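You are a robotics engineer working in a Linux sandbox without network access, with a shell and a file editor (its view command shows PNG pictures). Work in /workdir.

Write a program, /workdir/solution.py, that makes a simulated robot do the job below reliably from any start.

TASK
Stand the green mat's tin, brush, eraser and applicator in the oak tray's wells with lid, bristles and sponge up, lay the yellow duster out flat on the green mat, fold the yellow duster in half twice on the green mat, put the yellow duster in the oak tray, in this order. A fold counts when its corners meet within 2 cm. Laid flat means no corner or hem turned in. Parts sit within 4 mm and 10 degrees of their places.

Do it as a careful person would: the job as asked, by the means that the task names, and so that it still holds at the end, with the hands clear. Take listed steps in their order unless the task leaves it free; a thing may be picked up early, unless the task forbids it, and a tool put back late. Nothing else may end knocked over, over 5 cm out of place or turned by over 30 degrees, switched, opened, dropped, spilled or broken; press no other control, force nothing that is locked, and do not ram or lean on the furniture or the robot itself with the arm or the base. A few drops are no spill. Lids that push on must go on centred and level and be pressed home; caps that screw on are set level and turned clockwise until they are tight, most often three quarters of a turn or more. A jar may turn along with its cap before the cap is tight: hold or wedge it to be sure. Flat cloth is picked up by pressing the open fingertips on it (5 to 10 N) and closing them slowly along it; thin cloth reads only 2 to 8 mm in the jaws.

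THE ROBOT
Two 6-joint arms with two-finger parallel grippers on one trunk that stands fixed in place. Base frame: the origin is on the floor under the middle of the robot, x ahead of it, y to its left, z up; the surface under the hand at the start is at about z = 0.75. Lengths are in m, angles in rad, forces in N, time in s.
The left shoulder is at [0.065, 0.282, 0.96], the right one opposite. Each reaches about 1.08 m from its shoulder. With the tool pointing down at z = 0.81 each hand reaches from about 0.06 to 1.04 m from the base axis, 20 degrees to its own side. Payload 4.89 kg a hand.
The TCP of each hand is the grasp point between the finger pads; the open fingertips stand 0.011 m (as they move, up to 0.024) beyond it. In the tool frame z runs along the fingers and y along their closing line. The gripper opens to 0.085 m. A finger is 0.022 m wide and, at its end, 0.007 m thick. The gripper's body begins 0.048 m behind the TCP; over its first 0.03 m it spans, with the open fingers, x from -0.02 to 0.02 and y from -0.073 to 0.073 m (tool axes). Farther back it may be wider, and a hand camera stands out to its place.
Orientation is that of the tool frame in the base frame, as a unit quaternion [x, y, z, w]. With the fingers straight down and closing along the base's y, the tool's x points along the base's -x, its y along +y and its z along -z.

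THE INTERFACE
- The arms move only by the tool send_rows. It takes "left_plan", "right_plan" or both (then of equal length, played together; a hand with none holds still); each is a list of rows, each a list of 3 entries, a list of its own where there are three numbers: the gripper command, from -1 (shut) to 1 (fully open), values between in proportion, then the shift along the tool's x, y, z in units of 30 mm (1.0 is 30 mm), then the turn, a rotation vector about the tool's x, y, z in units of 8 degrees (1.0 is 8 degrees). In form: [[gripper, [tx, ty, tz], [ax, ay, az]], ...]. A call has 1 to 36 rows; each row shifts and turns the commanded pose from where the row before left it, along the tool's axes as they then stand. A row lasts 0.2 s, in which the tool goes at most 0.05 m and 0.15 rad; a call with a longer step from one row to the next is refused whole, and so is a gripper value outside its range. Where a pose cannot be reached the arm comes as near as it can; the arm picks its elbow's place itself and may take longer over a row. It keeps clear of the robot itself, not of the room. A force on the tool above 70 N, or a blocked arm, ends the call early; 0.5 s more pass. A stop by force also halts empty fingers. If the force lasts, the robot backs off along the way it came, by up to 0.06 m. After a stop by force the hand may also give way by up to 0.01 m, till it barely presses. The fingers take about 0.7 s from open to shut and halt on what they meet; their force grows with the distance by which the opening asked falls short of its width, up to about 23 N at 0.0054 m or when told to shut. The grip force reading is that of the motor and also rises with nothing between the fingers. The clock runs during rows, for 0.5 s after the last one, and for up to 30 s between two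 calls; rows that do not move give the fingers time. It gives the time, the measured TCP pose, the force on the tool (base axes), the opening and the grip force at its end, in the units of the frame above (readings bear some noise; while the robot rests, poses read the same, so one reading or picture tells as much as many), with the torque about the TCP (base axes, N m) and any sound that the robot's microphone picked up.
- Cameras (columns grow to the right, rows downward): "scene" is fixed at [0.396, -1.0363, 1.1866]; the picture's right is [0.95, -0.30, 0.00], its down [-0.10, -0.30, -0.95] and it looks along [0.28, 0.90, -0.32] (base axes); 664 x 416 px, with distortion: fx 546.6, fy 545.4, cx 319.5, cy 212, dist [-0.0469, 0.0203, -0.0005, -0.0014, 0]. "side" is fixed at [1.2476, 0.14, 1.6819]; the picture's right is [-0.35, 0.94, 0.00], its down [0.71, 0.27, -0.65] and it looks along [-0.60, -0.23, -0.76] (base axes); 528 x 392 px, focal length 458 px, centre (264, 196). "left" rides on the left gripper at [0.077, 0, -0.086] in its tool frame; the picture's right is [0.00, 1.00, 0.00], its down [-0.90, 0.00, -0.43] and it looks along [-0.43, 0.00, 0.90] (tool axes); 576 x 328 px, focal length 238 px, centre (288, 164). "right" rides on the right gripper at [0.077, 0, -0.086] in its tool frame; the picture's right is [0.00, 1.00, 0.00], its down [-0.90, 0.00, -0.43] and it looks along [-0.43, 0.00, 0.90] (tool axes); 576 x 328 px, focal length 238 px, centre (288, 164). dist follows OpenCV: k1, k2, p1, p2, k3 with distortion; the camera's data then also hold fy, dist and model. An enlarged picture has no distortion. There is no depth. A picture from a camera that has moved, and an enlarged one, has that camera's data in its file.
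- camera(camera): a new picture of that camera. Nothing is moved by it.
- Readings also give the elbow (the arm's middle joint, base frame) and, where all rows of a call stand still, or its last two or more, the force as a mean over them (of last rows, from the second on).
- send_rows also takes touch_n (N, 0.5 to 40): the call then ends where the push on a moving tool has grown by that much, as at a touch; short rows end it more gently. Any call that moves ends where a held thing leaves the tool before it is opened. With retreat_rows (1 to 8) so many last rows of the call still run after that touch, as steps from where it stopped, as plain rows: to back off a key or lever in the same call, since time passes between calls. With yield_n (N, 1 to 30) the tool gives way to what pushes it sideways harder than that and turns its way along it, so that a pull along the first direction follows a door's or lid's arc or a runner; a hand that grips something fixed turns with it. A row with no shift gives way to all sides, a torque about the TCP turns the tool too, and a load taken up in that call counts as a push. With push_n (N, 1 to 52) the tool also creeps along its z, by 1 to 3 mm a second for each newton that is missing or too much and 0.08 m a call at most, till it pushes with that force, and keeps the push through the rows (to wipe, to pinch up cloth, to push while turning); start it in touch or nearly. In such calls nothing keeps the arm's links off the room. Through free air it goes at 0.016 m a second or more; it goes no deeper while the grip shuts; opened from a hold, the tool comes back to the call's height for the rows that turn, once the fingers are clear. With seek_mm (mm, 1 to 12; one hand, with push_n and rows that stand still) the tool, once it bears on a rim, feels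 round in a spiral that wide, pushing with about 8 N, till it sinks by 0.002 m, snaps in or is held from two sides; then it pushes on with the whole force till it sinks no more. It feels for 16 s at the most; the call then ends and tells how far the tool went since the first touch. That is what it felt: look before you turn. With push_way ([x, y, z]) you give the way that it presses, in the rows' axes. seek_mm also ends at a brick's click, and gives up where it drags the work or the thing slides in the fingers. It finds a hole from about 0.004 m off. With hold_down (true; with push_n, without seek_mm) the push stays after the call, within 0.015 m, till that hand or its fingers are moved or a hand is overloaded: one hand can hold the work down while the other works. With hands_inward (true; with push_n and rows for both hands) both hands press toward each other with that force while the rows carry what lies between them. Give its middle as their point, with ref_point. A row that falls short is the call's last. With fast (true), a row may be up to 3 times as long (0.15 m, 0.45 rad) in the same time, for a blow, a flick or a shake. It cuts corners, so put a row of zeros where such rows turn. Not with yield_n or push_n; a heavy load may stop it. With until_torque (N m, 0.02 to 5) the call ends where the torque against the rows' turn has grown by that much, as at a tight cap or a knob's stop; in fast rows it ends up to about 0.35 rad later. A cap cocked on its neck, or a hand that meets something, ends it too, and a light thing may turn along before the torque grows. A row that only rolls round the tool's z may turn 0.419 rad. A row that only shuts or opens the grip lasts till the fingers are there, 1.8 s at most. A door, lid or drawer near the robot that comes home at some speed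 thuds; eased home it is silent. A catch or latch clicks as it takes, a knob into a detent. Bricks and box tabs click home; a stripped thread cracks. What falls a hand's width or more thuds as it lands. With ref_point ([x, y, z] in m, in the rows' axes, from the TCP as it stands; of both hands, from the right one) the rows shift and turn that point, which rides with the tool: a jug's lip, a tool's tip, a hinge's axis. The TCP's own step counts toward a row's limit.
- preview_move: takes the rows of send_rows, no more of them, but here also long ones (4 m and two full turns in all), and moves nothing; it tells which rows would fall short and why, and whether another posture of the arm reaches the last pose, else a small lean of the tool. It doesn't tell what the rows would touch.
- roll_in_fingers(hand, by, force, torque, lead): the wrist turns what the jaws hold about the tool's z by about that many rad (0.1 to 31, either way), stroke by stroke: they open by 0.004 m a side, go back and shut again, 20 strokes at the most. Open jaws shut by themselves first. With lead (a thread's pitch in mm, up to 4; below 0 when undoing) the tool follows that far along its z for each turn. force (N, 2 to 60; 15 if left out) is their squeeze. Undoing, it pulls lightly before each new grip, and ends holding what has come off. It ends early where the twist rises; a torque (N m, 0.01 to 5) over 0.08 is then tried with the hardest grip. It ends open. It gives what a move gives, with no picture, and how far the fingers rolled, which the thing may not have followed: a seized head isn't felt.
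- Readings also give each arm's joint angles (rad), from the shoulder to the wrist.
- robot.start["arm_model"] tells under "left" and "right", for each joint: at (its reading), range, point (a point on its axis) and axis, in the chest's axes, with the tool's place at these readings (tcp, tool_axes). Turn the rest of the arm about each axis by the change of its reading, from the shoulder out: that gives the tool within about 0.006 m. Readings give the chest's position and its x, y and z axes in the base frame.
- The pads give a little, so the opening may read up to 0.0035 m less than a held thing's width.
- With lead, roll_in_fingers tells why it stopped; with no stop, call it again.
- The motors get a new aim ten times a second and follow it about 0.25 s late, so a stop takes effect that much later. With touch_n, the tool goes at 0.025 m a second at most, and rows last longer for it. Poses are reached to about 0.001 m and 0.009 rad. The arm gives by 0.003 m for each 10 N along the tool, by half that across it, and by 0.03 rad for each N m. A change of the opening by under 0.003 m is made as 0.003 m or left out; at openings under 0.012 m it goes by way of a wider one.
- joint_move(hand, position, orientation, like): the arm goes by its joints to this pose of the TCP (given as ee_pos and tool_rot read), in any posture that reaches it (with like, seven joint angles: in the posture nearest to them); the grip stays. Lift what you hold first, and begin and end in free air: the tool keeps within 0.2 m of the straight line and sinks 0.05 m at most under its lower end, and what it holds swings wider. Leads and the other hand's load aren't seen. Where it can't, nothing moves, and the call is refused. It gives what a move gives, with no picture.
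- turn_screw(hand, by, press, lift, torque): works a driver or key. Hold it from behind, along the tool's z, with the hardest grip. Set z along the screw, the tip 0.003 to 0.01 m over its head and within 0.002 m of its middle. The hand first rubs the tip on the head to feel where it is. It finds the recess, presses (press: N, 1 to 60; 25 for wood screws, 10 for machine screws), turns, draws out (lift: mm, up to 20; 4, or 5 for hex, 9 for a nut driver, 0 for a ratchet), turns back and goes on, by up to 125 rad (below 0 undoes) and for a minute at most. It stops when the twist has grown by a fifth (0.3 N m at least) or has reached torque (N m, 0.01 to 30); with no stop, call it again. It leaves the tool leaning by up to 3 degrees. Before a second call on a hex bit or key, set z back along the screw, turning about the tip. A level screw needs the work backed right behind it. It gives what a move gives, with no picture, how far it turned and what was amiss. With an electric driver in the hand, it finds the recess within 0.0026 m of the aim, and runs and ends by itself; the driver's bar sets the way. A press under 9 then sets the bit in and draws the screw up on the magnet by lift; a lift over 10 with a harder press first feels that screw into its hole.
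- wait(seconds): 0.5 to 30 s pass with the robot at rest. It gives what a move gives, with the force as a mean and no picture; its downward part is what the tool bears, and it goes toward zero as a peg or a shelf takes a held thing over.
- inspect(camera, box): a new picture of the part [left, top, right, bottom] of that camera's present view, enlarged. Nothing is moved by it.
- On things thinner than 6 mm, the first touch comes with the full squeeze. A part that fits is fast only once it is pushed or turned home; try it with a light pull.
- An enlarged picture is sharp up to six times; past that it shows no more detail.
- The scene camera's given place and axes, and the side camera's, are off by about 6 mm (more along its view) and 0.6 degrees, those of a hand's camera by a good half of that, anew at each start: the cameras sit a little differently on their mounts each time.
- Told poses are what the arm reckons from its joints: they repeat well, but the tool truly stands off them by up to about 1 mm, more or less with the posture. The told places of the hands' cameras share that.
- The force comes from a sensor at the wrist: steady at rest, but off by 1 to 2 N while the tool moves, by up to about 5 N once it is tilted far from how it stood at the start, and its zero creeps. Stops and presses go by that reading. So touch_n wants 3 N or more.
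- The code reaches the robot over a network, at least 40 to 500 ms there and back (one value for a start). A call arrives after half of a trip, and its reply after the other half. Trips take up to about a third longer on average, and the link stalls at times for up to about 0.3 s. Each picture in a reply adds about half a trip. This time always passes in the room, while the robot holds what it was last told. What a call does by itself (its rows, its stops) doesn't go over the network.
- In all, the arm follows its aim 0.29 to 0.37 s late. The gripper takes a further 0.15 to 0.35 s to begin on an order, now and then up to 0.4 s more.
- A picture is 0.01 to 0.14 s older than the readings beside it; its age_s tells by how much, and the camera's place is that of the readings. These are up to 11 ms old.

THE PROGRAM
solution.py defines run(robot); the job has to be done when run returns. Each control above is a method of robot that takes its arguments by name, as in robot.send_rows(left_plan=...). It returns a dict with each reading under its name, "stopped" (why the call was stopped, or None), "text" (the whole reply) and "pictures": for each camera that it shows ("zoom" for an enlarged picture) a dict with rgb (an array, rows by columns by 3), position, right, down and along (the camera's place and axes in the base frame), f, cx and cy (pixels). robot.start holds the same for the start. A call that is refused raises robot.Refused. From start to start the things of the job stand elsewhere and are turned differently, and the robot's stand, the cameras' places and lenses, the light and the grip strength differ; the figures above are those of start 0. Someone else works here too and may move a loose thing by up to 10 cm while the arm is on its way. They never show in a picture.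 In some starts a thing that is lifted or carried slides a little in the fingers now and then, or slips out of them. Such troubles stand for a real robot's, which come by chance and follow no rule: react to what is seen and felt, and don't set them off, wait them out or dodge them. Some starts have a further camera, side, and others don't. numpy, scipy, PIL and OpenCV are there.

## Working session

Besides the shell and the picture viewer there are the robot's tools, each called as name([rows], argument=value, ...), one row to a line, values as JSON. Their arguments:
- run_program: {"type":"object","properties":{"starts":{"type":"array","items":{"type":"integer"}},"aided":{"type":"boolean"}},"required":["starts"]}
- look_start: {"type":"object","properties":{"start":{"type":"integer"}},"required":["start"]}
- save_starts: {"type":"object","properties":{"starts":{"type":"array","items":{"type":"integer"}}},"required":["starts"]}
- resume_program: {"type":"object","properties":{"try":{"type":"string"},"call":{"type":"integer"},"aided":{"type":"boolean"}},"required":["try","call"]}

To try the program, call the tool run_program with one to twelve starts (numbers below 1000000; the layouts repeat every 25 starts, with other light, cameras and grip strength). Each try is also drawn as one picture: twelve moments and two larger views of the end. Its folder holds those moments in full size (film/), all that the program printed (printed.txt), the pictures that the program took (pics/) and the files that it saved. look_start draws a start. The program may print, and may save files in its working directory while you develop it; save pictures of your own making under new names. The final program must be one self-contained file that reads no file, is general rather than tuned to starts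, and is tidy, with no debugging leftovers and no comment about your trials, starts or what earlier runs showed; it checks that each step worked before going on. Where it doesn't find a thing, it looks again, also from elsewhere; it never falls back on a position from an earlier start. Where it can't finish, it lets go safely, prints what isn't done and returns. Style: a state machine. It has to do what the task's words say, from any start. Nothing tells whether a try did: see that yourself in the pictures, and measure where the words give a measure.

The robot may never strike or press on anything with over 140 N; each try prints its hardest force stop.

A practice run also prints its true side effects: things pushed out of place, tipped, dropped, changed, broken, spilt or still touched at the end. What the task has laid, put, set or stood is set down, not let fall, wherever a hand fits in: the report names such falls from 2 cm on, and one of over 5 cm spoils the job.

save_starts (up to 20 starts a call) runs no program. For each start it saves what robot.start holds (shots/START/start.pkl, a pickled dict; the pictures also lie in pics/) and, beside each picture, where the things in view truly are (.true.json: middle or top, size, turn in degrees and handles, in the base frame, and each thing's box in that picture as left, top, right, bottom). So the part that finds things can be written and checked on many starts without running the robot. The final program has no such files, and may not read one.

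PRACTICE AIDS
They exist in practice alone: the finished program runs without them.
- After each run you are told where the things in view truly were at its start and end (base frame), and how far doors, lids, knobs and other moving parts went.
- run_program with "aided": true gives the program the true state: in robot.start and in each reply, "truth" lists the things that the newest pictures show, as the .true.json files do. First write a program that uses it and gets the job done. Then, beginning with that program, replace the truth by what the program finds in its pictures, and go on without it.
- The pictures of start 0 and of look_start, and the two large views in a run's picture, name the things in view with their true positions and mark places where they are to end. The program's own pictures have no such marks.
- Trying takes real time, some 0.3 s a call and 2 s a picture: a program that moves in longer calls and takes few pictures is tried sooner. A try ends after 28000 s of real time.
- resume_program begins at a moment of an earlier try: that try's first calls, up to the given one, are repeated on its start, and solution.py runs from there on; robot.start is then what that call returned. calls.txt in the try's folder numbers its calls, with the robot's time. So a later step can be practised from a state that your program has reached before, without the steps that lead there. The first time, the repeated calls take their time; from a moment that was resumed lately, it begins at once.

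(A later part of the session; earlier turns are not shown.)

```bash
cd /workdir/dev; ls; cat build.py; wc -l p*.py; cat queue
```

```text
__pycache__
base.py
build.py
cam.py
dbg.py
e1.py
e10.py
e11.py
e12.py
e13.py
e14.py
e15.py
e16.py
e17.py
e18.py
e2.py
e20.py
e21.py
e22.py
e23.py
e3.py
e4.py
e5.py
e6.py
e7.py
e8.py
e9.py
ed.py
kin.py
ll.py
mont.py
nn.py
off.py
offc.py
p1_motion.py
p2_vision.py
p3_shapes.py
p4_eyes.py
p5_kit.py
p6_outline.py
p7_cloth.py
p8_duster.py
p9_job.py
pa.py
pb.py
pc.py
pic.py
py
queue
rj.txt
rs.py
seq.py
show.py
stackset.py
x.py
import sys,glob,re
final='final' in sys.argv
out=''
for f in sorted(glob.glob('/workdir/dev/p[0-9]*.py')):
    if 'p9' in f and len(sys.argv)>1 and sys.argv[1].endswith('.py'): f='/workdir/dev/'+sys.argv[1]
    lines=[l for l in open(f) if '# build: drop' not in l and not(final and '# dbg' in l)]
    out+='\n\n'+''.join(lines).strip('\n')+'\n'
if 'resume' in sys.argv: out+=open('/workdir/dev/rj.txt').read()
out=out.lstrip('\n')
if not final: out='import sys; sys.path.insert(0,"/workdir/dev")\nfrom dbg import *\n'+out
open('/workdir/solution.py','w').write(out); compile(out,'solution.py','exec'); print(len(out.splitlines()),'lines')
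   202 p1_motion.py
   152 p2_vision.py
   187 p3_shapes.py
    95 p4_eyes.py
   263 p5_kit.py
   158 p6_outline.py
   247 p7_cloth.py
   424 p8_duster.py
   202 p9_job.py
     8 pa.py
    30 pb.py
    40 pc.py
     8 pic.py
  2016 total
{'st':-.145,'trail':.08,'k':0,'rise':.035}
```

```bash
cd /workdir/dev; cat p9*.py
```

```text
from p8_duster import *  # build: drop


# ---------------------------------------------------------------- the job

STEPS = ("the kit in its wells", "the duster laid flat", "the duster folded twice", "the duster in the tray")
SHIFTS = np.array([(0.0, 0.0), (0.06, -0.1), (0.06, 0.1)])      # of the places to look from, try by try
MEET = 0.016                # the most that the corners may be seen apart


class Job:
    """The job as a state machine: each state does one step, checks it, and gives the state that comes next."""

    def __init__(self, robot):
        self.rig = Rig(robot)
        self.eyes = Eyes(self.rig)
        self.kit = self.duster = None
        self.troubles = (Setback, robot.Refused, ValueError, IndexError)    # the last two from pictures that show too little
        self.visits = {}
        self.shape = None           # the duster's frame, size and corners, when it lies flat
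        self.stack = None           # the duster, when it lies folded
        self.touches = 0            # that it has had since it was laid down
        self.heading = 0.0          # of the duster's edges, as last laid
        self.lays = 0               # since it last hung by a corner
        self.tries = dict.fromkeys(ITEMS, 0)
        self.done = [False] * len(STEPS)
        # For each state: how often it may be tried, and the state that follows a setback in it.
        self.rules = {
            self.survey: (6, self.survey),
            self.stow: (30, self.stow),
            self.check_kit: (8, self.check_kit),
            self.prepare: (4, self.prepare),
            self.spread: (16, self.spread),
            self.lay_out: (48, self.lay_out),
            self.smooth: (24, self.lay_out),
            self.fold: (8, self.spread),
            self.check_fold: (60, self.spread),
            self.put_away: (8, self.check_fold),
            self.check_tray: (16, self.spread),
        }

    def run(self):
        state = self.survey
        state = getattr(self, "first", state)  # dbg
        while state:
            limit, fallback = self.rules[state]
            self.visits[state] = self.visits.get(state, 0) + 1
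            if self.visits[state] > limit:
                break
            note("STATE", state.__name__)  # dbg
            if self.rig.robot.time > CAP: break  # dbg
            try:
                state = state()
            except self.troubles as why:
                print(f"{state.__name__}: {why}")
                note("SETBACK", why); self.duster and truth(self.rig, "setback")  # dbg
                self.free_hands()
                state = fallback
        with contextlib.suppress(*self.troubles):
            self.eyes.rest()
        for step, done in zip(STEPS, self.done):
            if not done:
                print("Not done:", step)

    def free_hands(self):
        with contextlib.suppress(*self.troubles):
            if self.kit and self.kit.grip:
                self.kit.put_down()
            elif self.duster:
                self.duster.let_go()

    def survey(self):
        """Finds the mat and the tray, each time from other places."""
        shift = SHIFTS[(self.visits[self.survey] - 1) % 3]
        mat = spot_mat(self.eyes.overview({hand: shift + (0.57, 0.22 * SIDE[hand] - 0.05) for hand in HANDS}))
        tray = mat and spot_tray(self.eyes.overview({"left": mat.out(shift + (-0.15, 0.2))}))
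        if not tray:
            raise Setback("the mat and the tray were not both found")
        note("mat", mat.centre, mat.angle, "tray", tray.centre, tray.angle)  # dbg
        self.kit = Kit(self.rig, self.eyes, mat, tray)
        return self.stow

    def stow(self):
        """Stands the next item in its well."""
        name = next(name for name in ITEMS if name not in self.kit.stowed)
        self.tries[name] += 1
        if self.tries[name] > 9:
            return None
        self.kit.survey(SHIFTS[max(0, self.tries[name] - 2) % 3])
        self.kit.stow(name)
        self.kit.stowed.add(name)
        return self.stow if len(self.kit.stowed) < len(ITEMS) else self.check_kit

    def check_kit(self):
        """Checks that all items still stand in their wells."""
        kit, hand = self.kit, nearer_hand(self.kit.wells_middle()[:2])
        kit.refit_tray(hand)
        kit.stowed = {name for name in ITEMS if kit.seated(hand, name) or kit.seated(hand, name, 0.9)}
        self.done[0] = len(kit.stowed) == len(ITEMS)
        if not self.done[0]:
            return self.stow
        if not self.duster:
            return self.prepare
        return None if all(self.done) else self.spread

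    def prepare(self):
        """Gets both cameras and the chart of the mat ready for the duster."""
        for hand in HANDS:
            self.kit.calibrate(hand)
        duster = Duster(self.rig, self.eyes, self.kit)
        duster.chart_mat()
        self.duster = duster
        import pickle; pickle.dump((self.eyes.error, self.eyes.balance, {h: self.rig.robot.start["pictures"][h] for h in HANDS}, (self.kit.mat.centre, self.kit.mat.angle), (self.kit.tray.centre, self.kit.tray.angle), self.duster.floor.rgb, self.duster.room), open("state.pkl", "wb"))  # dbg
        return self.spread

    def spread(self):
        """Opens the duster out in the air and lays it down as a triangle."""
        self.done[1:], self.lays, self.heading = [False] * 3, 0, self.kit.mat.angle
        self.duster.lay_diagonal(self.duster.pick_up(by_tip=self.visits[self.spread] % 3 > 0))
        return self.lay_out

    def lay_out(self):
        """Lays the duster out by a hem, unless it lies flat on the mat already."""
        duster = self.duster
        duster.see(0.2, self.heading)
        self.shape = duster.square(HEM, self.kit.mat.angle + 0.3, 0.016)
        if self.shape and duster.on_mat(self.shape[2]) and self.lays:
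            return self.smooth
        return self.lay_again()

    def lay_again(self):
        hem = self.duster.best_hem()
        if hem is None or self.lays >= np.interp(self.duster.outline.area / HEM ** 2, (0.6, 0.8, 0.95), (2, 4, 8)):
            return self.spread
        self.lays, self.touches = self.lays + 1, 0
        self.heading = self.duster.lay_by_hem(hem)
        return self.lay_out

    def smooth(self):
        """Presses down the corners that were held or look short, and checks that no corner or hem is turned in."""
        duster, (frame, size, corners) = self.duster, self.shape
        for rank, corner in enumerate(sorted(corners, key=lambda corner: corner @ along(self.heading))):
            if rank < 2 or (size / 2 - np.abs(frame.into(corner))).max() > 0.008:
                duster.smooth(corner, unit(frame.centre - corner))
        self.touches += 1
        duster.see(0.18, frame.angle)
        self.shape = duster.square(HEM, frame.angle, 0.012)
        if not self.shape or not duster.on_mat(self.shape[2]):
            return self.lay_again()
        corners = self.shape[2]
        if min(map(apart, corners, np.roll(corners, 1, 0))) < HEM - 0.011:
            return self.smooth if self.touches < 2 else self.lay_again()
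        self.done[1] = True
        return self.fold

    def fold(self):
        duster, self.touches = self.duster, 0
        duster.take_double_corner(duster.fold_across(self.shape[2]))
        self.heading = duster.fold_along()
        return self.check_fold

    def check_fold(self):
        """Draws the top corner into place; checks that all corners meet, and lie on the mat."""
        duster, self.done[2] = self.duster, False
        self.stack = stack = duster.see_stack(self.heading)
        if abs(stack.frame.angle - self.heading) > 0.4:
            raise Setback("the folded duster has been turned")
        if stack.short[0] > 0.010 and self.touches < 4:
            self.touches += 1
            duster.draw_taut(stack)
            return self.check_fold
        if stack.spread > MEET or not duster.on_mat(duster.outline.line):
            duster.loose = stack.corner
            raise Setback("the folds' corners do not meet on the mat")
        self.done[2] = True
        return self.put_away

    def put_away(self):
        self.kit.refit_tray("left")
        self.duster.put_away(self.stack)
        self.touches = 0
        return self.check_tray

    def check_tray(self):
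        """Checks that the duster lies in the compartment, still folded."""
        duster = self.duster
        self.stack = duster.see_stack(self.kit.tray.angle + math.pi / 2)
        if self.stack.spread <= MEET and not duster.clear_of_walls() and self.touches < 2:
            self.touches += 1
            duster.slide_to_middle(self.stack)
            return self.check_tray
        if self.stack.spread > MEET or apart(self.stack.frame.centre, self.kit.tray.out(COMPARTMENT)) > 0.03:
            duster.loose = self.stack.corner
            raise Setback("the duster did not arrive folded in the tray")
        if LOOP(self): duster.loose = self.stack.corner; return self.spread  # dbg
        self.done[3] = True
        return self.check_kit


def run(robot):
    robot = Spy(robot)  # dbg
    Job(robot).run()
```

```bash
cd /workdir/dev; cat p1*.py p2*.py
```

```text
import contextlib
import math

import cv2
import numpy as np
from scipy import ndimage, optimize
from scipy.spatial.transform import Rotation

# ---------------------------------------------------------------- geometry

HANDS = ("left", "right")
OTHER = {"left": "right", "right": "left"}
SIDE = {"left": 1.0, "right": -1.0}
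SHOULDER = {h: np.array([0.06, 0.42 * SIDE[h], 0.96]) for h in HANDS}
WRIST_OFFSET, WRIST_LINK, TOOL_LENGTH = 0.134, 0.100, 0.242
MAX_SPAN = 0.800            # shoulder to wrist, a little short of a straight elbow
MAX_ROLL = 2.95             # of the last joint
OPEN = 0.085
UP = np.array([0.0, 0.0, 1.0])
CAMERA_AT = np.array([0.077, 0.0, -0.086])
CAMERA_AXES = Rotation.from_euler("zy", [math.pi / 2, -0.445]).as_matrix()   # right, down, along
CAMERA_PITCH = 0.445  # build: drop


def unit(v):
    v = np.asarray(v, float)
    return v / max(np.linalg.norm(v), 1e-12)


def capped(v, length):
    return unit(v) * min(np.linalg.norm(v), length)


def heading(v):
    return math.atan2(v[1], v[0])


def along(angle):
    return np.array([math.cos(angle), math.sin(angle)])


def across(v):
    return np.array([-v[1], v[0]])


def at(xy, z):
    return np.array([xy[0], xy[1], z])


def wrap(angle, period=2 * math.pi):
    return (angle + period / 2) % period - period / 2


def apart(a, b):
    return float(np.linalg.norm(np.asarray(a) - np.asarray(b)))


def turn(rotvec):
    return Rotation.from_rotvec(rotvec).as_matrix()


def tool(yaw=0.0, lean=(0.0, 0.0)):
    """Fingers down, camera behind the heading `yaw`, then the tips leant along `lean` (rad)."""
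    return turn([lean[1], -lean[0], 0.0]) @ turn(UP * yaw) @ np.diag([-1.0, 1.0, -1.0])


def fingertip(gap):
    """How far the fingertips stand beyond the TCP at this opening."""
    return float(np.interp(gap, [0, 0.02, 0.04, 0.06, OPEN], [0.0239, 0.0241, 0.0222, 0.0187, 0.011]))


def posture(hand, p, rot):
    """Shoulder-to-wrist span, last joint's angle and distance from the wrist's singularity."""
    w = p - TOOL_LENGTH * rot[:, 2] - SHOULDER[hand]
    swing = heading(w) + SIDE[hand] * math.asin(min(1.0, WRIST_OFFSET / math.hypot(w[0], w[1])))
    ahead, normal = at(along(swing), 0), at(across(along(swing)), 0)
    link = np.cross(rot[:, 2], normal)
    freedom = np.linalg.norm(link)
    elbow_side = w - WRIST_LINK * link / freedom
    roll = math.atan2(link @ rot[:, 1], -link @ rot[:, 0])
    return math.hypot(elbow_side @ ahead, elbow_side[2]), roll, freedom


def reachable(hand, p, rot):
    span, roll, freedom = posture(hand, p, rot)
    return 0.2 < span <= MAX_SPAN and abs(roll) <= MAX_ROLL and freedom > 0.3


def outward(hand, p):
    return unit((np.asarray(p)[:2] - SHOULDER[hand][:2]))


def reaching(hand, p, yaw, lean=(0.0, 0.0)):
    """The tool's axes for `yaw` and `lean`, leant outward as far as it takes to reach p."""
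    for extra in np.arange(0.0, 1.5, 0.02):
        rot = tool(yaw, np.asarray(lean) + extra * outward(hand, p))
        if posture(hand, p, rot)[0] <= MAX_SPAN:
            break
    return rot


def shifted(hand, pose, shift):
    """The pose with its fingertips shifted, and leant outward about them as far as it takes to reach."""
    tip = pose[0] + fingertip(0.0) * pose[1][:, 2] + shift
    for lean in np.arange(0.0, 0.8, 0.02):
        rot = turn(at(-across(outward(hand, tip)), 0) * lean) @ pose[1]
        p = tip - fingertip(0.0) * rot[:, 2]
        if posture(hand, p, rot)[0] <= MAX_SPAN + 0.008:
            break
    return p, rot


def segment(hand, start, goal, step, rows=None):
    """Poses on the straight way between two poses, rolling the way that the last joint allows."""
    (p, rot), (q, end) = start, goal
    axis = np.cross(rot[:, 2], end[:, 2])
    swing = unit(axis) * math.atan2(np.linalg.norm(axis), rot[:, 2] @ end[:, 2])
    rest = (turn(swing) @ rot).T @ end
    twist = math.atan2(rest[1, 0], rest[0, 0])
    rolled = posture(hand, q, end)[1] - posture(hand, p, rot)[1]
    twist += 2 * math.pi * round((rolled - twist) / (2 * math.pi))
    angle = math.hypot(np.linalg.norm(swing), twist)
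    n = rows or max(1, math.ceil(apart(p, q) / step), math.ceil(angle / 0.14))
    return [(p + (q - p) * k / n, turn(swing * k / n) @ rot @ turn(UP * twist * k / n))
            for k in range(1, n + 1)]


# ---------------------------------------------------------------- the robot

class Setback(Exception):
    """A step did not turn out as planned."""


class Rig:
    """Absolute moves and pictures on top of the robot's relative rows."""

    def __init__(self, robot):
        self.robot = robot
        self.reply = robot.start
        self.aim = {h: self.pose(h) for h in HANDS}
        self.asked = {h: min(OPEN, self.gap(h)) for h in HANDS}

    def pose(self, hand):
        return (np.array(self.reply[hand + "_ee_pos"], float),
                Rotation.from_quat(self.reply[hand + "_tool_rot"]).as_matrix())

    def gap(self, hand):
        return float(self.reply[hand + "_finger_gap"])

    def force(self, hand):
        return np.array(self.reply[hand + "_wrist_force"], float)

    def play(self, paths, gaps=None, **options):
        """Run lists of poses (and openings), one row each; returns why it stopped, or None."""
        count = max(len(path) for path in paths.values())
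        for first in range(0, count, 36):
            plans = {}
            for hand, path in paths.items():
                plans[hand + "_plan"] = plan = []
                for k in range(first, min(first + 36, count)):
                    (p, rot), (q, end) = self.aim[hand], path[min(k, len(path) - 1)]
                    if gaps and hand in gaps:
                        self.asked[hand] = gaps[hand][min(k, len(gaps[hand]) - 1)]
                    shift, twist = capped(rot.T @ (q - p), 0.049), capped(Rotation.from_matrix(rot.T @ end).as_rotvec(), 0.149)
                    plan.append([float(np.clip(2 * self.asked[hand] / OPEN - 1, -1, 1)),
                                 (shift / 0.03).tolist(), (twist / math.radians(8)).tolist()])
                    self.aim[hand] = (p + rot @ shift, rot @ turn(twist))
            self.reply = self.robot.send_rows(**plans, **options)
            stopped = self.reply["stopped"]
            misses = {hand: apart(self.aim[hand][0], self.pose(hand)[0]) for hand in paths}
            if not stopped and "push_n" not in options and max(misses.values()) > 0.02:
                stopped = "the arm fell short of its aim"
            for hand in paths:
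                if stopped or "push_n" in options or misses[hand] > 0.006:
                    self.aim[hand] = self.pose(hand)
            if stopped:
                return stopped
        return None

    def route(self, ways, step=0.045):
        """Rows through each hand's list of poses; the hands pass their poses together."""
        paths = {hand: [] for hand in ways}
        for k in range(max(len(poses) for poses in ways.values())):
            legs = {hand: (paths[hand][-1] if paths[hand] else self.aim[hand], poses[min(k, len(poses) - 1)])
                    for hand, poses in ways.items()}
            rows = max(len(segment(hand, *leg, step)) for hand, leg in legs.items())
            for hand, leg in legs.items():
                paths[hand] += segment(hand, *leg, step, rows)
        return paths

    def go(self, hand, *poses, step=0.045, gap=None, **options):
        return self.play(self.route({hand: poses}, step), None if gap is None else {hand: [gap]}, **options)

    def fingers(self, hands, gaps):
        return self.play({h: [self.aim[h]] * len(gaps) for h in hands}, {h: gaps for h in hands})

    def settle(self, hand, pose):
        """Brings the hand to a pose and takes out most of what the arm sags by."""
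        self.go(hand, pose, pose, pose, pose)
        miss = pose[0] - self.pose(hand)[0]
        if 0.0005 < np.linalg.norm(miss) < 0.006:
            self.go(hand, *[(pose[0] + 0.7 * miss, pose[1])] * 3)
from p1_motion import *  # build: drop


# ---------------------------------------------------------------- pictures

class Picture:
    """A hand camera's picture. `error` is the shift and turn by which the camera sits off its mount."""

    def __init__(self, data, error, balance=1.0, gap=OPEN):
        self.rgb = np.asarray(data["rgb"], np.float32)[..., :3] * np.float32(balance)
        self.f, self.middle = data["f"], np.array([data["cx"], data["cy"]])
        self.told = np.array(data["position"]), np.column_stack([data[k] for k in ("right", "down", "along")])
        self.correct(error)
        self.free = np.zeros(self.rgb.shape[:2], np.uint8)
        self.free[1:-1, 1:-1] = 1
        tip, inner = fingertip(gap) + 0.005, gap / 2 - 0.005
        pad = [(x, y, z) for x in (-0.016, 0.016) for y in (inner, inner + 0.023) for z in (tip, tip - 0.045)]
        link = [(x, y, z) for x in (-0.02, 0.02) for y, z in ((inner + 0.036, tip - 0.033), (0.085, -0.045))]
        for side in (-1, 1):
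            for part in (pad, link + pad[1::2]):
                local = (np.array(part) * [1, side, 1] - CAMERA_AT) @ CAMERA_AXES
                corners = np.int32(self.middle + self.f * local[:, :2] / local[:, 2:])
                cv2.fillConvexPoly(self.free, cv2.convexHull(corners), 0)

    def correct(self, error):
        position, axes = self.told
        self.position, self.axes = position + axes @ error[:3], axes @ turn(error[3:])

    def pixels(self, points):
        local = (np.asarray(points) - self.position) @ self.axes
        return self.middle + self.f * local[..., :2] / np.maximum(local[..., 2:], 1e-3)

    def rays(self, pixels):
        flat = (np.asarray(pixels) - self.middle) / self.f
        return np.concatenate([flat, np.ones_like(flat[..., :1])], -1) @ self.axes.T

    def ground(self, pixels, z):
        rays = self.rays(pixels)
        return self.position + rays * ((z - self.position[2]) / rays[..., 2])[..., None]

    def sample(self, points):
        """Colours at a grid of points, and which of these are in view, past the fingers."""
        columns, rows = np.moveaxis(np.clip(self.pixels(points) - 0.5, -9, 9999).astype(np.float32), -1, 0)
        return (cv2.remap(self.rgb, columns, rows, cv2.INTER_LINEAR, borderMode=cv2.BORDER_REPLICATE),
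                cv2.remap(self.free, columns, rows, cv2.INTER_NEAREST) > 0)


def white_balance(rgb):
    """Channel gains that make a room's commonest tint, that of its table, walls and floor, grey."""
    level = np.log(cv2.blur(rgb, (5, 5))[:200:3, ::3].reshape(-1, 3) + 4.0)
    tints, tint = level - level[:, 1:2], np.zeros(3)
    for window in (0.25, 0.15, 0.1, 0.1):
        tint = np.median(tints[np.abs(tints - tint).max(1) < window], 0)
    return np.exp(-tint)


def tints(rgb):
    """The log ratios of red and of blue to green, which the light changes little, and the green itself."""
    red, green, blue = np.moveaxis(np.log(cv2.GaussianBlur(rgb, (0, 0), 0.8) + 4.0), -1, 0)
    return red - green, blue - green, np.exp(green)


def is_yellow(warm, cool):
    return (cool < -0.58) & (warm > -0.05) & (warm < 0.5) & (cool + warm < -0.4)


class Chart:
    """Pictures laid out from above on the level z, sorted by colour; rows run along x, columns along y."""

    def __init__(self, pictures, centre, half, z, cell):
        self.origin, self.cell, self.z = np.asarray(centre)[:2] - half, cell, z
        shape = np.round(2 * np.ones(2) * half / cell).astype(int) + 1
        self.xy = self.place(np.moveaxis(np.indices(shape), 0, -1))
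        self.rgb, self.seen = np.zeros((*shape, 3), np.float32), np.zeros(shape, bool)
        for picture in pictures:
            rgb, seen = picture.sample(np.dstack([self.xy, np.full(shape, z)]))
            self.rgb[~self.seen] = rgb[~self.seen]
            self.seen |= seen
        seen, (warm, cool, light) = self.seen, tints(self.rgb)
        self.warm, self.cool, self.light = warm, cool, light
        self.green = seen & (warm < -0.11) & (cool < 0.0)
        self.red = seen & (warm > 0.55) & (cool > -0.35)
        self.yellow = seen & is_yellow(warm, cool)
        self.wood = seen & (warm > 0.11) & (warm < 0.55) & (cool < -0.18) & ~self.yellow
        self.grey = seen & (warm > -0.11) & (warm < 0.16) & (np.abs(cool + 0.03) < 0.2)
        usual = np.median(light[self.green]) if self.green.sum() > 200 else 80.0
        dim = cv2.GaussianBlur(light, (0, 0), 0.002 / cell) < 1.15 * usual
        darkest = cv2.erode(np.where(self.grey, cv2.blur(light, (3, 3)), 255), self.disc(0.012))
        self.pale = self.grey & (light > min(1.6 * usual, 200))
        self.black = self.grey & (light < 1.3 * darkest) & (light < 1.4 * usual)
        self.bare = self.green | (self.grey & dim)

    @property
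    def bristly(self):
        level = np.uint8(40 * np.log(self.rgb[..., 1] + 8))
        window = 2 * round(0.0045 / self.cell) + 1
        rough = cv2.GaussianBlur(25 * np.float32(cv2.absdiff(level, cv2.medianBlur(level, window))), (0, 0), window / 6)
        return self.seen & (cv2.medianBlur(np.uint8(np.clip(rough, 0, 255)), window) > 45) & ~self.green & ~self.red

    def place(self, index):
        return self.origin + self.cell * np.asarray(index, float)

    def value(self, layer, xy):
        index = np.moveaxis((np.asarray(xy) - self.origin) / self.cell, -1, 0)
        flat = ndimage.map_coordinates(layer.astype(np.float32), index.reshape(2, -1), order=1)
        return flat.reshape(index.shape[1:])

    def disc(self, radius):
        size = 2 * max(1, round(radius / self.cell)) + 1
        return cv2.getStructuringElement(cv2.MORPH_ELLIPSE, (size, size))

    def blobs(self, mask, close=0.0, trim=0.0):
        """The mask's filled patches, with gaps closed and thin parts trimmed, the largest first."""
        mask = mask.astype(np.uint8)
        if close:
            mask = cv2.morphologyEx(mask, cv2.MORPH_CLOSE, self.disc(close))
        mask = ndimage.binary_fill_holes(mask).astype(np.uint8)
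        if trim:
            mask = cv2.morphologyEx(mask, cv2.MORPH_OPEN, self.disc(trim))
        labels, count = ndimage.label(mask)
        order = np.argsort(-np.bincount(labels.ravel())[1:])[:12]
        return [Blob(self, labels == k + 1) for k in order] if count else []


class Blob:
    """A patch of a chart, with its outline and the smallest rectangle round it."""

    def __init__(self, chart, mask):
        self.chart, self.mask = chart, mask
        self.area = float(mask.sum()) * chart.cell ** 2
        self.centre = chart.xy[mask].mean(0)
        contour = max(cv2.findContours(mask.astype(np.uint8), cv2.RETR_EXTERNAL, cv2.CHAIN_APPROX_NONE)[0], key=len)
        self.outline = chart.place(contour[:, 0, ::-1])
        box = chart.place(cv2.boxPoints(cv2.minAreaRect(contour))[:, ::-1])
        short, long = sorted([box[1] - box[0], box[2] - box[1]], key=np.linalg.norm)
        self.frame = Frame(box.mean(0), heading(long))
        self.length, self.width = (float(np.linalg.norm(side)) + chart.cell for side in (long, short))
        self.whole = bool(ndimage.binary_erosion(chart.seen, iterations=2)[mask].all())


class Frame:
    """A place and heading on the table."""

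    def __init__(self, centre, angle):
        self.centre, self.angle = np.array(centre, float), float(angle)
        self.axes = np.array([along(angle), across(along(angle))])

    def out(self, local):
        return self.centre + np.asarray(local) @ self.axes

    def into(self, xy):
        return (np.asarray(xy) - self.centre) @ self.axes.T
```

```bash
cd /workdir/dev; cat p3*.py p4*.py
```

```text
from p2_vision import *  # build: drop


# ---------------------------------------------------------------- the mat, the tray and the kit

TABLE_Z, MAT_Z = 0.750, 0.759
FLOOR_Z, BLOCK_Z, WALL_Z = MAT_Z + 0.006, MAT_Z + 0.018, MAT_Z + 0.030
BLOCK_END = -0.054          # in the tray's frame: the wells lie before this, the compartment behind
COMPARTMENT, COMPARTMENT_SIZE = np.array([0.046, 0.0]), np.array([0.19, 0.184])


def line_edge(start, end, z, margin=0.003):
    """Points on a level edge: x, y, z, then the direction to the left of its run."""
    start, end = np.array(start), np.array(end)
    way, length = unit(end - start), apart(start, end)
    return [[*(start + way * s), z, *across(way)]
            for s in np.linspace(margin, length - margin, max(5, round(length / 0.004)))]


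class Shape:
    """A disc (size: diameter) or a rectangle (size: length, width) of one colour, at the level z."""

    def __init__(self, size, z, colour=None, contrast=None, blunt=0.003):
        self.size, self.z, self.colour, self.contrast = np.array(size), z, colour, contrast
        self.round = len(size) == 1
        if self.round:
            ways = [along(a) for a in np.linspace(0, 2 * math.pi, max(24, round(size[0] * 800)), endpoint=False)]
            self.edge = np.array([[*(way * size[0] / 2), z, *way] for way in ways])
        else:
            box = np.array([[-1, -1], [-1, 1], [1, 1], [1, -1]]) * self.size / 2
            self.edge = np.vstack([line_edge(box[k - 1], box[k], z, blunt) for k in range(4)])

    def beyond(self, local):
        """How far points of the shape's own frame lie outside it."""
        if self.round:
            return np.linalg.norm(local, axis=-1) - self.size[0] / 2
        over = np.abs(local) - self.size / 2
        return np.linalg.norm(np.maximum(over, 0), axis=-1) + np.minimum(over.max(-1), 0)

    def matches(self, chart, ring, step=6, foot=(0.0, 0.0)):
        """Scores and frames, best first, where the shape covers its colour and has none round it.

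        Seen from aside, a thing's foot seems shifted by `foot`; its sides then count neither way.
        """
        colour = np.where(chart.seen, 2.0 * getattr(chart, self.colour) - 1.0, 0.0).astype(np.float32)
        half = math.ceil((np.linalg.norm(self.size) / 2 + ring + np.linalg.norm(foot)) / chart.cell)
        offsets = (np.moveaxis(np.indices((2 * half + 1,) * 2), 0, -1) - half) * chart.cell
        angles, fits = np.radians([0] if self.round else np.arange(-90, 90, step)), []
        for angle in angles:
            levels = [self.beyond(Frame(np.multiply(foot, t), angle).into(offsets)) for t in (0, 0.3, 0.6, 1)]
            inside, outside = levels[0] < 0, np.abs(np.min(levels, 0) - ring / 2) < ring / 2
            pattern = np.float32(inside / inside.sum() - outside / outside.sum()) / 2
            fits.append(cv2.filter2D(colour, -1, pattern, borderType=cv2.BORDER_CONSTANT))
        best = np.max(fits, 0)
        peaks = np.argwhere((best == ndimage.maximum_filter(best, half)) & (best > 0.3))
        return sorted(((float(best[i, j]), Frame(chart.place((i, j)), angles[np.argmax([f[i, j] for f in fits])]))
                       for i, j in peaks), key=lambda match: -match[0])


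class Item:
    """A piece of the kit: how it looks from above, where its well is, and how it is held."""

    def __init__(self, shape, height, tips, well, clearance, stand=0.0):
        self.shape, self.height = shape, height
        self.stand = stand                  # how far its holder raises it
        self.tips = tips                    # how far above its foot the fingertips hold it
        self.well = Frame(well, math.pi / 2)
        self.hole = Shape(clearance, BLOCK_Z)


MAT = Shape((0.44, 0.70), MAT_Z, "green")
TRAY = Shape((0.292, 0.206), BLOCK_Z + 0.006, "wood", (1, 0, 0))
ITEMS = {
    "tin": Item(Shape((0.056,), MAT_Z + 0.026, "red", (1, -1, 0)), 0.029, 0.015, (-0.0980, 0.0640), (0.0575,)),
    "brush": Item(Shape((0.100, 0.033), MAT_Z + 0.021, "bristly", blunt=0.011),
                  0.041, 0.0145, (-0.1208, -0.0381), (0.1014, 0.0340)),
    "eraser": Item(Shape((0.040, 0.016), MAT_Z + 0.043, "pale", (1, 0, 0)),
                   0.045, 0.028, (-0.0760, -0.0143), (0.0414, 0.0178)),
    "applicator": Item(Shape((0.025,), MAT_Z + 0.057, "black"),
                       0.063, 0.034, (-0.0760, -0.0731), (0.0144,), stand=0.004),
}


def tray_rims():
    """The tray's top edges, each point with the direction off the top face."""
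    rims = [np.column_stack([item.well.out(item.hole.edge[:, :2]), item.hole.edge[:, 2],
                             -item.hole.edge[:, 3:] @ item.well.axes]) for item in ITEMS.values()]
    x, y = TRAY.size / 2
    for z, way in ((BLOCK_Z, [(BLOCK_END - 0.008, -y), (-x, -y), (-x, y), (BLOCK_END - 0.008, y)]),
                   (WALL_Z, [(BLOCK_END, y), (x, y), (x, -y), (BLOCK_END, -y)])):
        rims += [line_edge(start, end, z) for start, end in zip(way, way[1:])]
    return np.vstack(rims)


RIMS = tray_rims()


def match_rims(picture, tray, reach):
    """Slides and turns the tray's frame to where its rims best match a picture; gives score and frame."""
    shifts = np.moveaxis(np.indices((25, 25)), 0, -1).reshape(-1, 2) * reach / 12 - reach
    turns = np.linspace(-1, 1, 9) * reach * 3
    pivot = tray.out((-0.1, 0.0))
    score = np.zeros((len(turns), len(shifts)))
    for z in (BLOCK_Z, WALL_Z):
        rims = RIMS[RIMS[:, 2] == z]
        chart = Chart([picture], tray.centre, 0.2, z, 0.0007)
        shade = cv2.GaussianBlur(np.log(chart.rgb[..., 0] + 8), (0, 0), 0.6 + reach * 70)
        slopes = [slope * ndimage.binary_erosion(chart.seen, iterations=3) for slope in np.gradient(shade)]
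        for k, extra in enumerate(turns):
            frame = Frame(pivot + along(tray.angle + extra) * 0.1, tray.angle + extra)
            xy, off = frame.out(rims[:, :2]) + shifts[:, None], rims[:, 3:] @ frame.axes
            drop = -sum(chart.value(slopes[i], xy) * off[:, i] for i in range(2))
            score[k] += np.clip(drop, -0.05, 0.05).sum(1)
    k, j = np.unravel_index(score.argmax(), score.shape)
    angle = tray.angle + turns[k]
    return score[k, j], Frame(pivot + along(angle) * 0.1 + shifts[j], angle)


def trace(picture, edge, frame, reach, contrast):
    """The points of an edge that a picture shows within `reach` of their places, and their pixels.

    `contrast` weighs the colours that fall across the edge; without it, any change counts.
    """
    steps = np.arange(-reach - 0.0008, reach + 0.00081, 0.0001)
    xy, off = frame.out(edge[:, :2]), edge[:, 3:] @ frame.axes
    colour, seen = 20.0, True
    for aside in (-0.0012, -0.0006, 0.0, 0.0006, 0.0012):
        line = (xy + aside * off[:, ::-1] * [-1, 1])[:, None] + steps[:, None] * off[:, None]
        rgb, clear = picture.sample(np.dstack([line, edge[:, 2:3] + 0 * steps]))
        colour, seen = colour + rgb, seen & clear.all(1)
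    slope = ndimage.gaussian_filter1d(colour / colour.max(1)[:, None, :1], 3.0, axis=1, order=1)[:, 8:-8]
    drop = -slope @ contrast if contrast else np.linalg.norm(slope, axis=-1)
    peak = drop.argmax(1)
    good = seen & (drop.max(1) > 0.008) & (peak > 0) & (peak < drop.shape[1] - 1)
    found = np.column_stack([xy + steps[peak + 8, None] * off, edge[:, 2]])
    return edge[good], picture.pixels(found[good])


def fit_edges(pictures, frames, edge, contrast, extra, scale):
    """Fits a frame to an edge that pictures show near `frames`; gives it, `extra` and the share that agrees.

    `extra` is fitted along, and expected to be of the size `scale`: one value is the height by
    which the edge stands higher than given, six are the camera's error.
    """
    def misses(values):
        frame, found = Frame(values[:2], values[2]), []
        for picture, (points, pixels) in zip(pictures, traces):
            if len(extra) == 6:
                picture.correct(values[3:])
            seen = picture.ground(pixels, points[:, 2] + (values[3] if len(extra) == 1 else 0.0))
            found.append(((frame.into(seen[:, :2]) - points[:, :2]) * points[:, 3:]).sum(1))
        return np.concatenate([*found, values[3:] / scale * 0.0002, [(values[2] - first[2]) * 1e-4]])

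    values = first = np.array([*frames[0].centre, frames[0].angle, *extra])
    for reach in (0.004, 0.003, 0.002, 0.001):
        raised = edge + np.array([0, 0, values[3] if len(extra) == 1 else 0.0, 0, 0])
        traces = [trace(picture, raised, frame, reach, contrast) for picture, frame in zip(pictures, frames)]
        traces = [(points - (raised - edge)[0], pixels) for points, pixels in traces]
        if sum(len(points) for points, _ in traces) < 12:
            return frames[0], extra, 0.0
        values = optimize.least_squares(misses, values, loss="cauchy", f_scale=reach / 4, x_scale=0.001).x
        frames = [Frame(values[:2], values[2])] * len(pictures)
    agreeing = (np.abs(misses(values)[:-len(extra) - 1]) < 0.0006).sum()
    return frames[0], values[3:], agreeing / (len(edge) * len(pictures))


def fit_tray(pictures, tray, reach, error=()):
    frames = [match_rims(picture, tray, reach)[1] for picture in pictures]
    return fit_edges(pictures, frames, RIMS, TRAY.contrast, error, np.repeat([0.004, 0.008], len(error) // 2))


def spot_tray(pictures):
    """The tray's rough frame in wide pictures, with x from the wells to the compartment, or None."""
    found = TRAY.matches(Chart(pictures, (0.8, 0.0), np.array([0.44, 0.72]), TRAY.z, 0.004), 0.02, 3)
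    if not found or found[0][0] < 0.55:
        return None
    ends = [Frame(found[0][1].centre, found[0][1].angle + half_turn) for half_turn in (0.0, math.pi)]
    return max((match_rims(picture, end, 0.02) for picture in pictures for end in ends), key=lambda m: m[0])[1]


def spot_mat(pictures):
    """The mat's frame in wide pictures, with x along its short side and away from the robot, or None."""
    chart = Chart(pictures, (0.8, -0.15), np.array([0.44, 0.72]), MAT.z, 0.002)
    for blob in chart.blobs(chart.green, trim=0.004)[:1]:
        if apart((blob.width, blob.length), MAT.size) < 0.04:
            return Frame(blob.frame.centre, wrap(blob.frame.angle + math.pi / 2, math.pi))
    return None
from p3_shapes import *  # build: drop


# ---------------------------------------------------------------- looking

SIGHT = 0.20                # between the fingers and the clearest line of sight of a hand's camera
TRAVEL_Z = 0.90
REST = {h: (np.array([0.42, 0.42 * SIDE[h], 1.08]), tool()) for h in HANDS}


def viewpoint(hand, target, distance, yaws):
    """A pose that looks at the target from above, as nearly straight down as the arm's reach allows."""
    way = outward(hand, target)
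    for slant in np.arange(0.0, 1.0, 0.03):
        tilt = turn(at(-across(way), 0) * slant)
        for yaw in yaws:
            rot = tilt @ tool(yaw, -SIGHT * along(yaw))
            p = target + tilt @ UP * distance - rot @ CAMERA_AT
            if reachable(hand, p, rot):
                return p, rot
    raise Setback("a place is too far off to look at")


class Eyes:
    """Takes the hands' cameras where they are needed and keeps what is known of them."""

    def __init__(self, rig):
        self.rig = rig
        self.error = {h: np.zeros(6) for h in HANDS}
        self.balance = {h: white_balance(np.float32(rig.robot.start["pictures"][h]["rgb"])) for h in HANDS}

    def travel(self, goals, gap=None):
        """Moves hands to their goals by way of a safe height; a hand without a goal goes to rest."""
        rig = self.rig
        ends = {hand: goals.get(hand, REST[hand]) for hand in HANDS}
        for _ in range(2):
            starts, ways = {}, {}
            for hand, (q, end) in ends.items():
                p, rot = rig.aim[hand]
                if hand in goals or apart(p, q) > 0.01:
                    starts[hand] = [shifted(hand, (p, rot), max(0.0, TRAVEL_Z - p[2]) * UP)]
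                    if ends[hand] is REST[hand] and apart(p, rig.aim[OTHER[hand]][0]) < 0.35:
                        starts[hand].append(shifted(hand, starts[hand][0], (0.0, 0.12 * SIDE[hand], 0.0)))
                    ways[hand] = [(at(q, max(q[2], TRAVEL_Z)), end), (q, end), (q, end)]
            rig.play(rig.route(starts))
            stopped = rig.reply["stopped"] or rig.play(rig.route(ways), None if gap is None else dict.fromkeys(goals, [gap]))
            if not stopped and all(apart(rig.pose(hand)[0], q) < 0.015 for hand, (q, _) in ends.items()):
                return
        raise Setback(f"an arm did not get where it was to go: {stopped}")

    def rest(self):
        self.travel(REST, OPEN)

    def look(self, hand, target=None, half=None):
        """A picture from where the hand is, enlarged to `half` round the target if that is given."""
        if target is None:
            data = self.rig.robot.camera(camera=hand)["pictures"][hand]
        else:
            lens = self.rig.robot.start["pictures"][hand]
            p, rot = self.rig.pose(hand)
            local = (rot.T @ (target - p) - CAMERA_AT) @ CAMERA_AXES
            size = np.array(lens["rgb"].shape[1::-1], float)
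            span = size * min(1.0, 2 * lens["f"] * half / local[2] / size[1])
            corner = np.clip([lens["cx"], lens["cy"]] + lens["f"] * local[:2] / local[2] - span / 2, 0, size - span)
            box = [int(v) for v in (*corner, *(corner + span))]
            data = self.rig.robot.inspect(camera=hand, box=box)["pictures"]["zoom"]
        return Picture(data, self.error[hand], self.balance[hand], self.rig.gap(hand))

    def peer(self, hand, target, distance, half, yaws=None, swing=0.0):
        """Goes over the target and takes an enlarged picture of it."""
        ahead = heading(outward(hand, target))
        yaws = yaws or [ahead + SIDE[hand] * (extra + swing) for extra in (0.0, 0.8, 1.6, 2.2)]
        self.travel({hand: viewpoint(hand, target, distance, yaws)}, OPEN)
        return self.look(hand, target, half)

    def overview(self, spots):
        """Wide pictures of the table from over each hand's spot."""
        self.travel({hand: (at(xy, 1.16), reaching(hand, at(xy, 1.16), 0.0)) for hand, xy in spots.items()}, OPEN)
        return [self.look(hand) for hand in spots]

    def calibrate(self, hand, tray):
        """Fits how the hand's camera sits on its mount from views all round the wells; gives the tray."""
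        wells = at(tray.out((-0.09, 0.0)), BLOCK_Z)
        ahead = heading(outward(hand, wells))
        pictures = []
        for swing, distance, aside in ((-2.2, 0.22, 0), (0, 0.26, -0.13), (0, 0.26, 0.13), (1, 0.36, 0), (2.2, 0.22, 0)):
            spot = wells + at(across(along(ahead)), 0) * aside
            self.travel({hand: viewpoint(hand, spot, distance, [ahead + swing])}, OPEN)
            pictures.append(self.look(hand, wells, 0.1))
        tray, error, share = fit_tray(pictures, tray, 0.012, np.zeros(6))
        note("calibrate", hand, tray.centre * 1000, tray.angle, error * 1000, share)  # dbg
        if share < 0.3:
            raise Setback("the tray's wells are not where they seemed")
        self.error[hand] = error
        return tray
```

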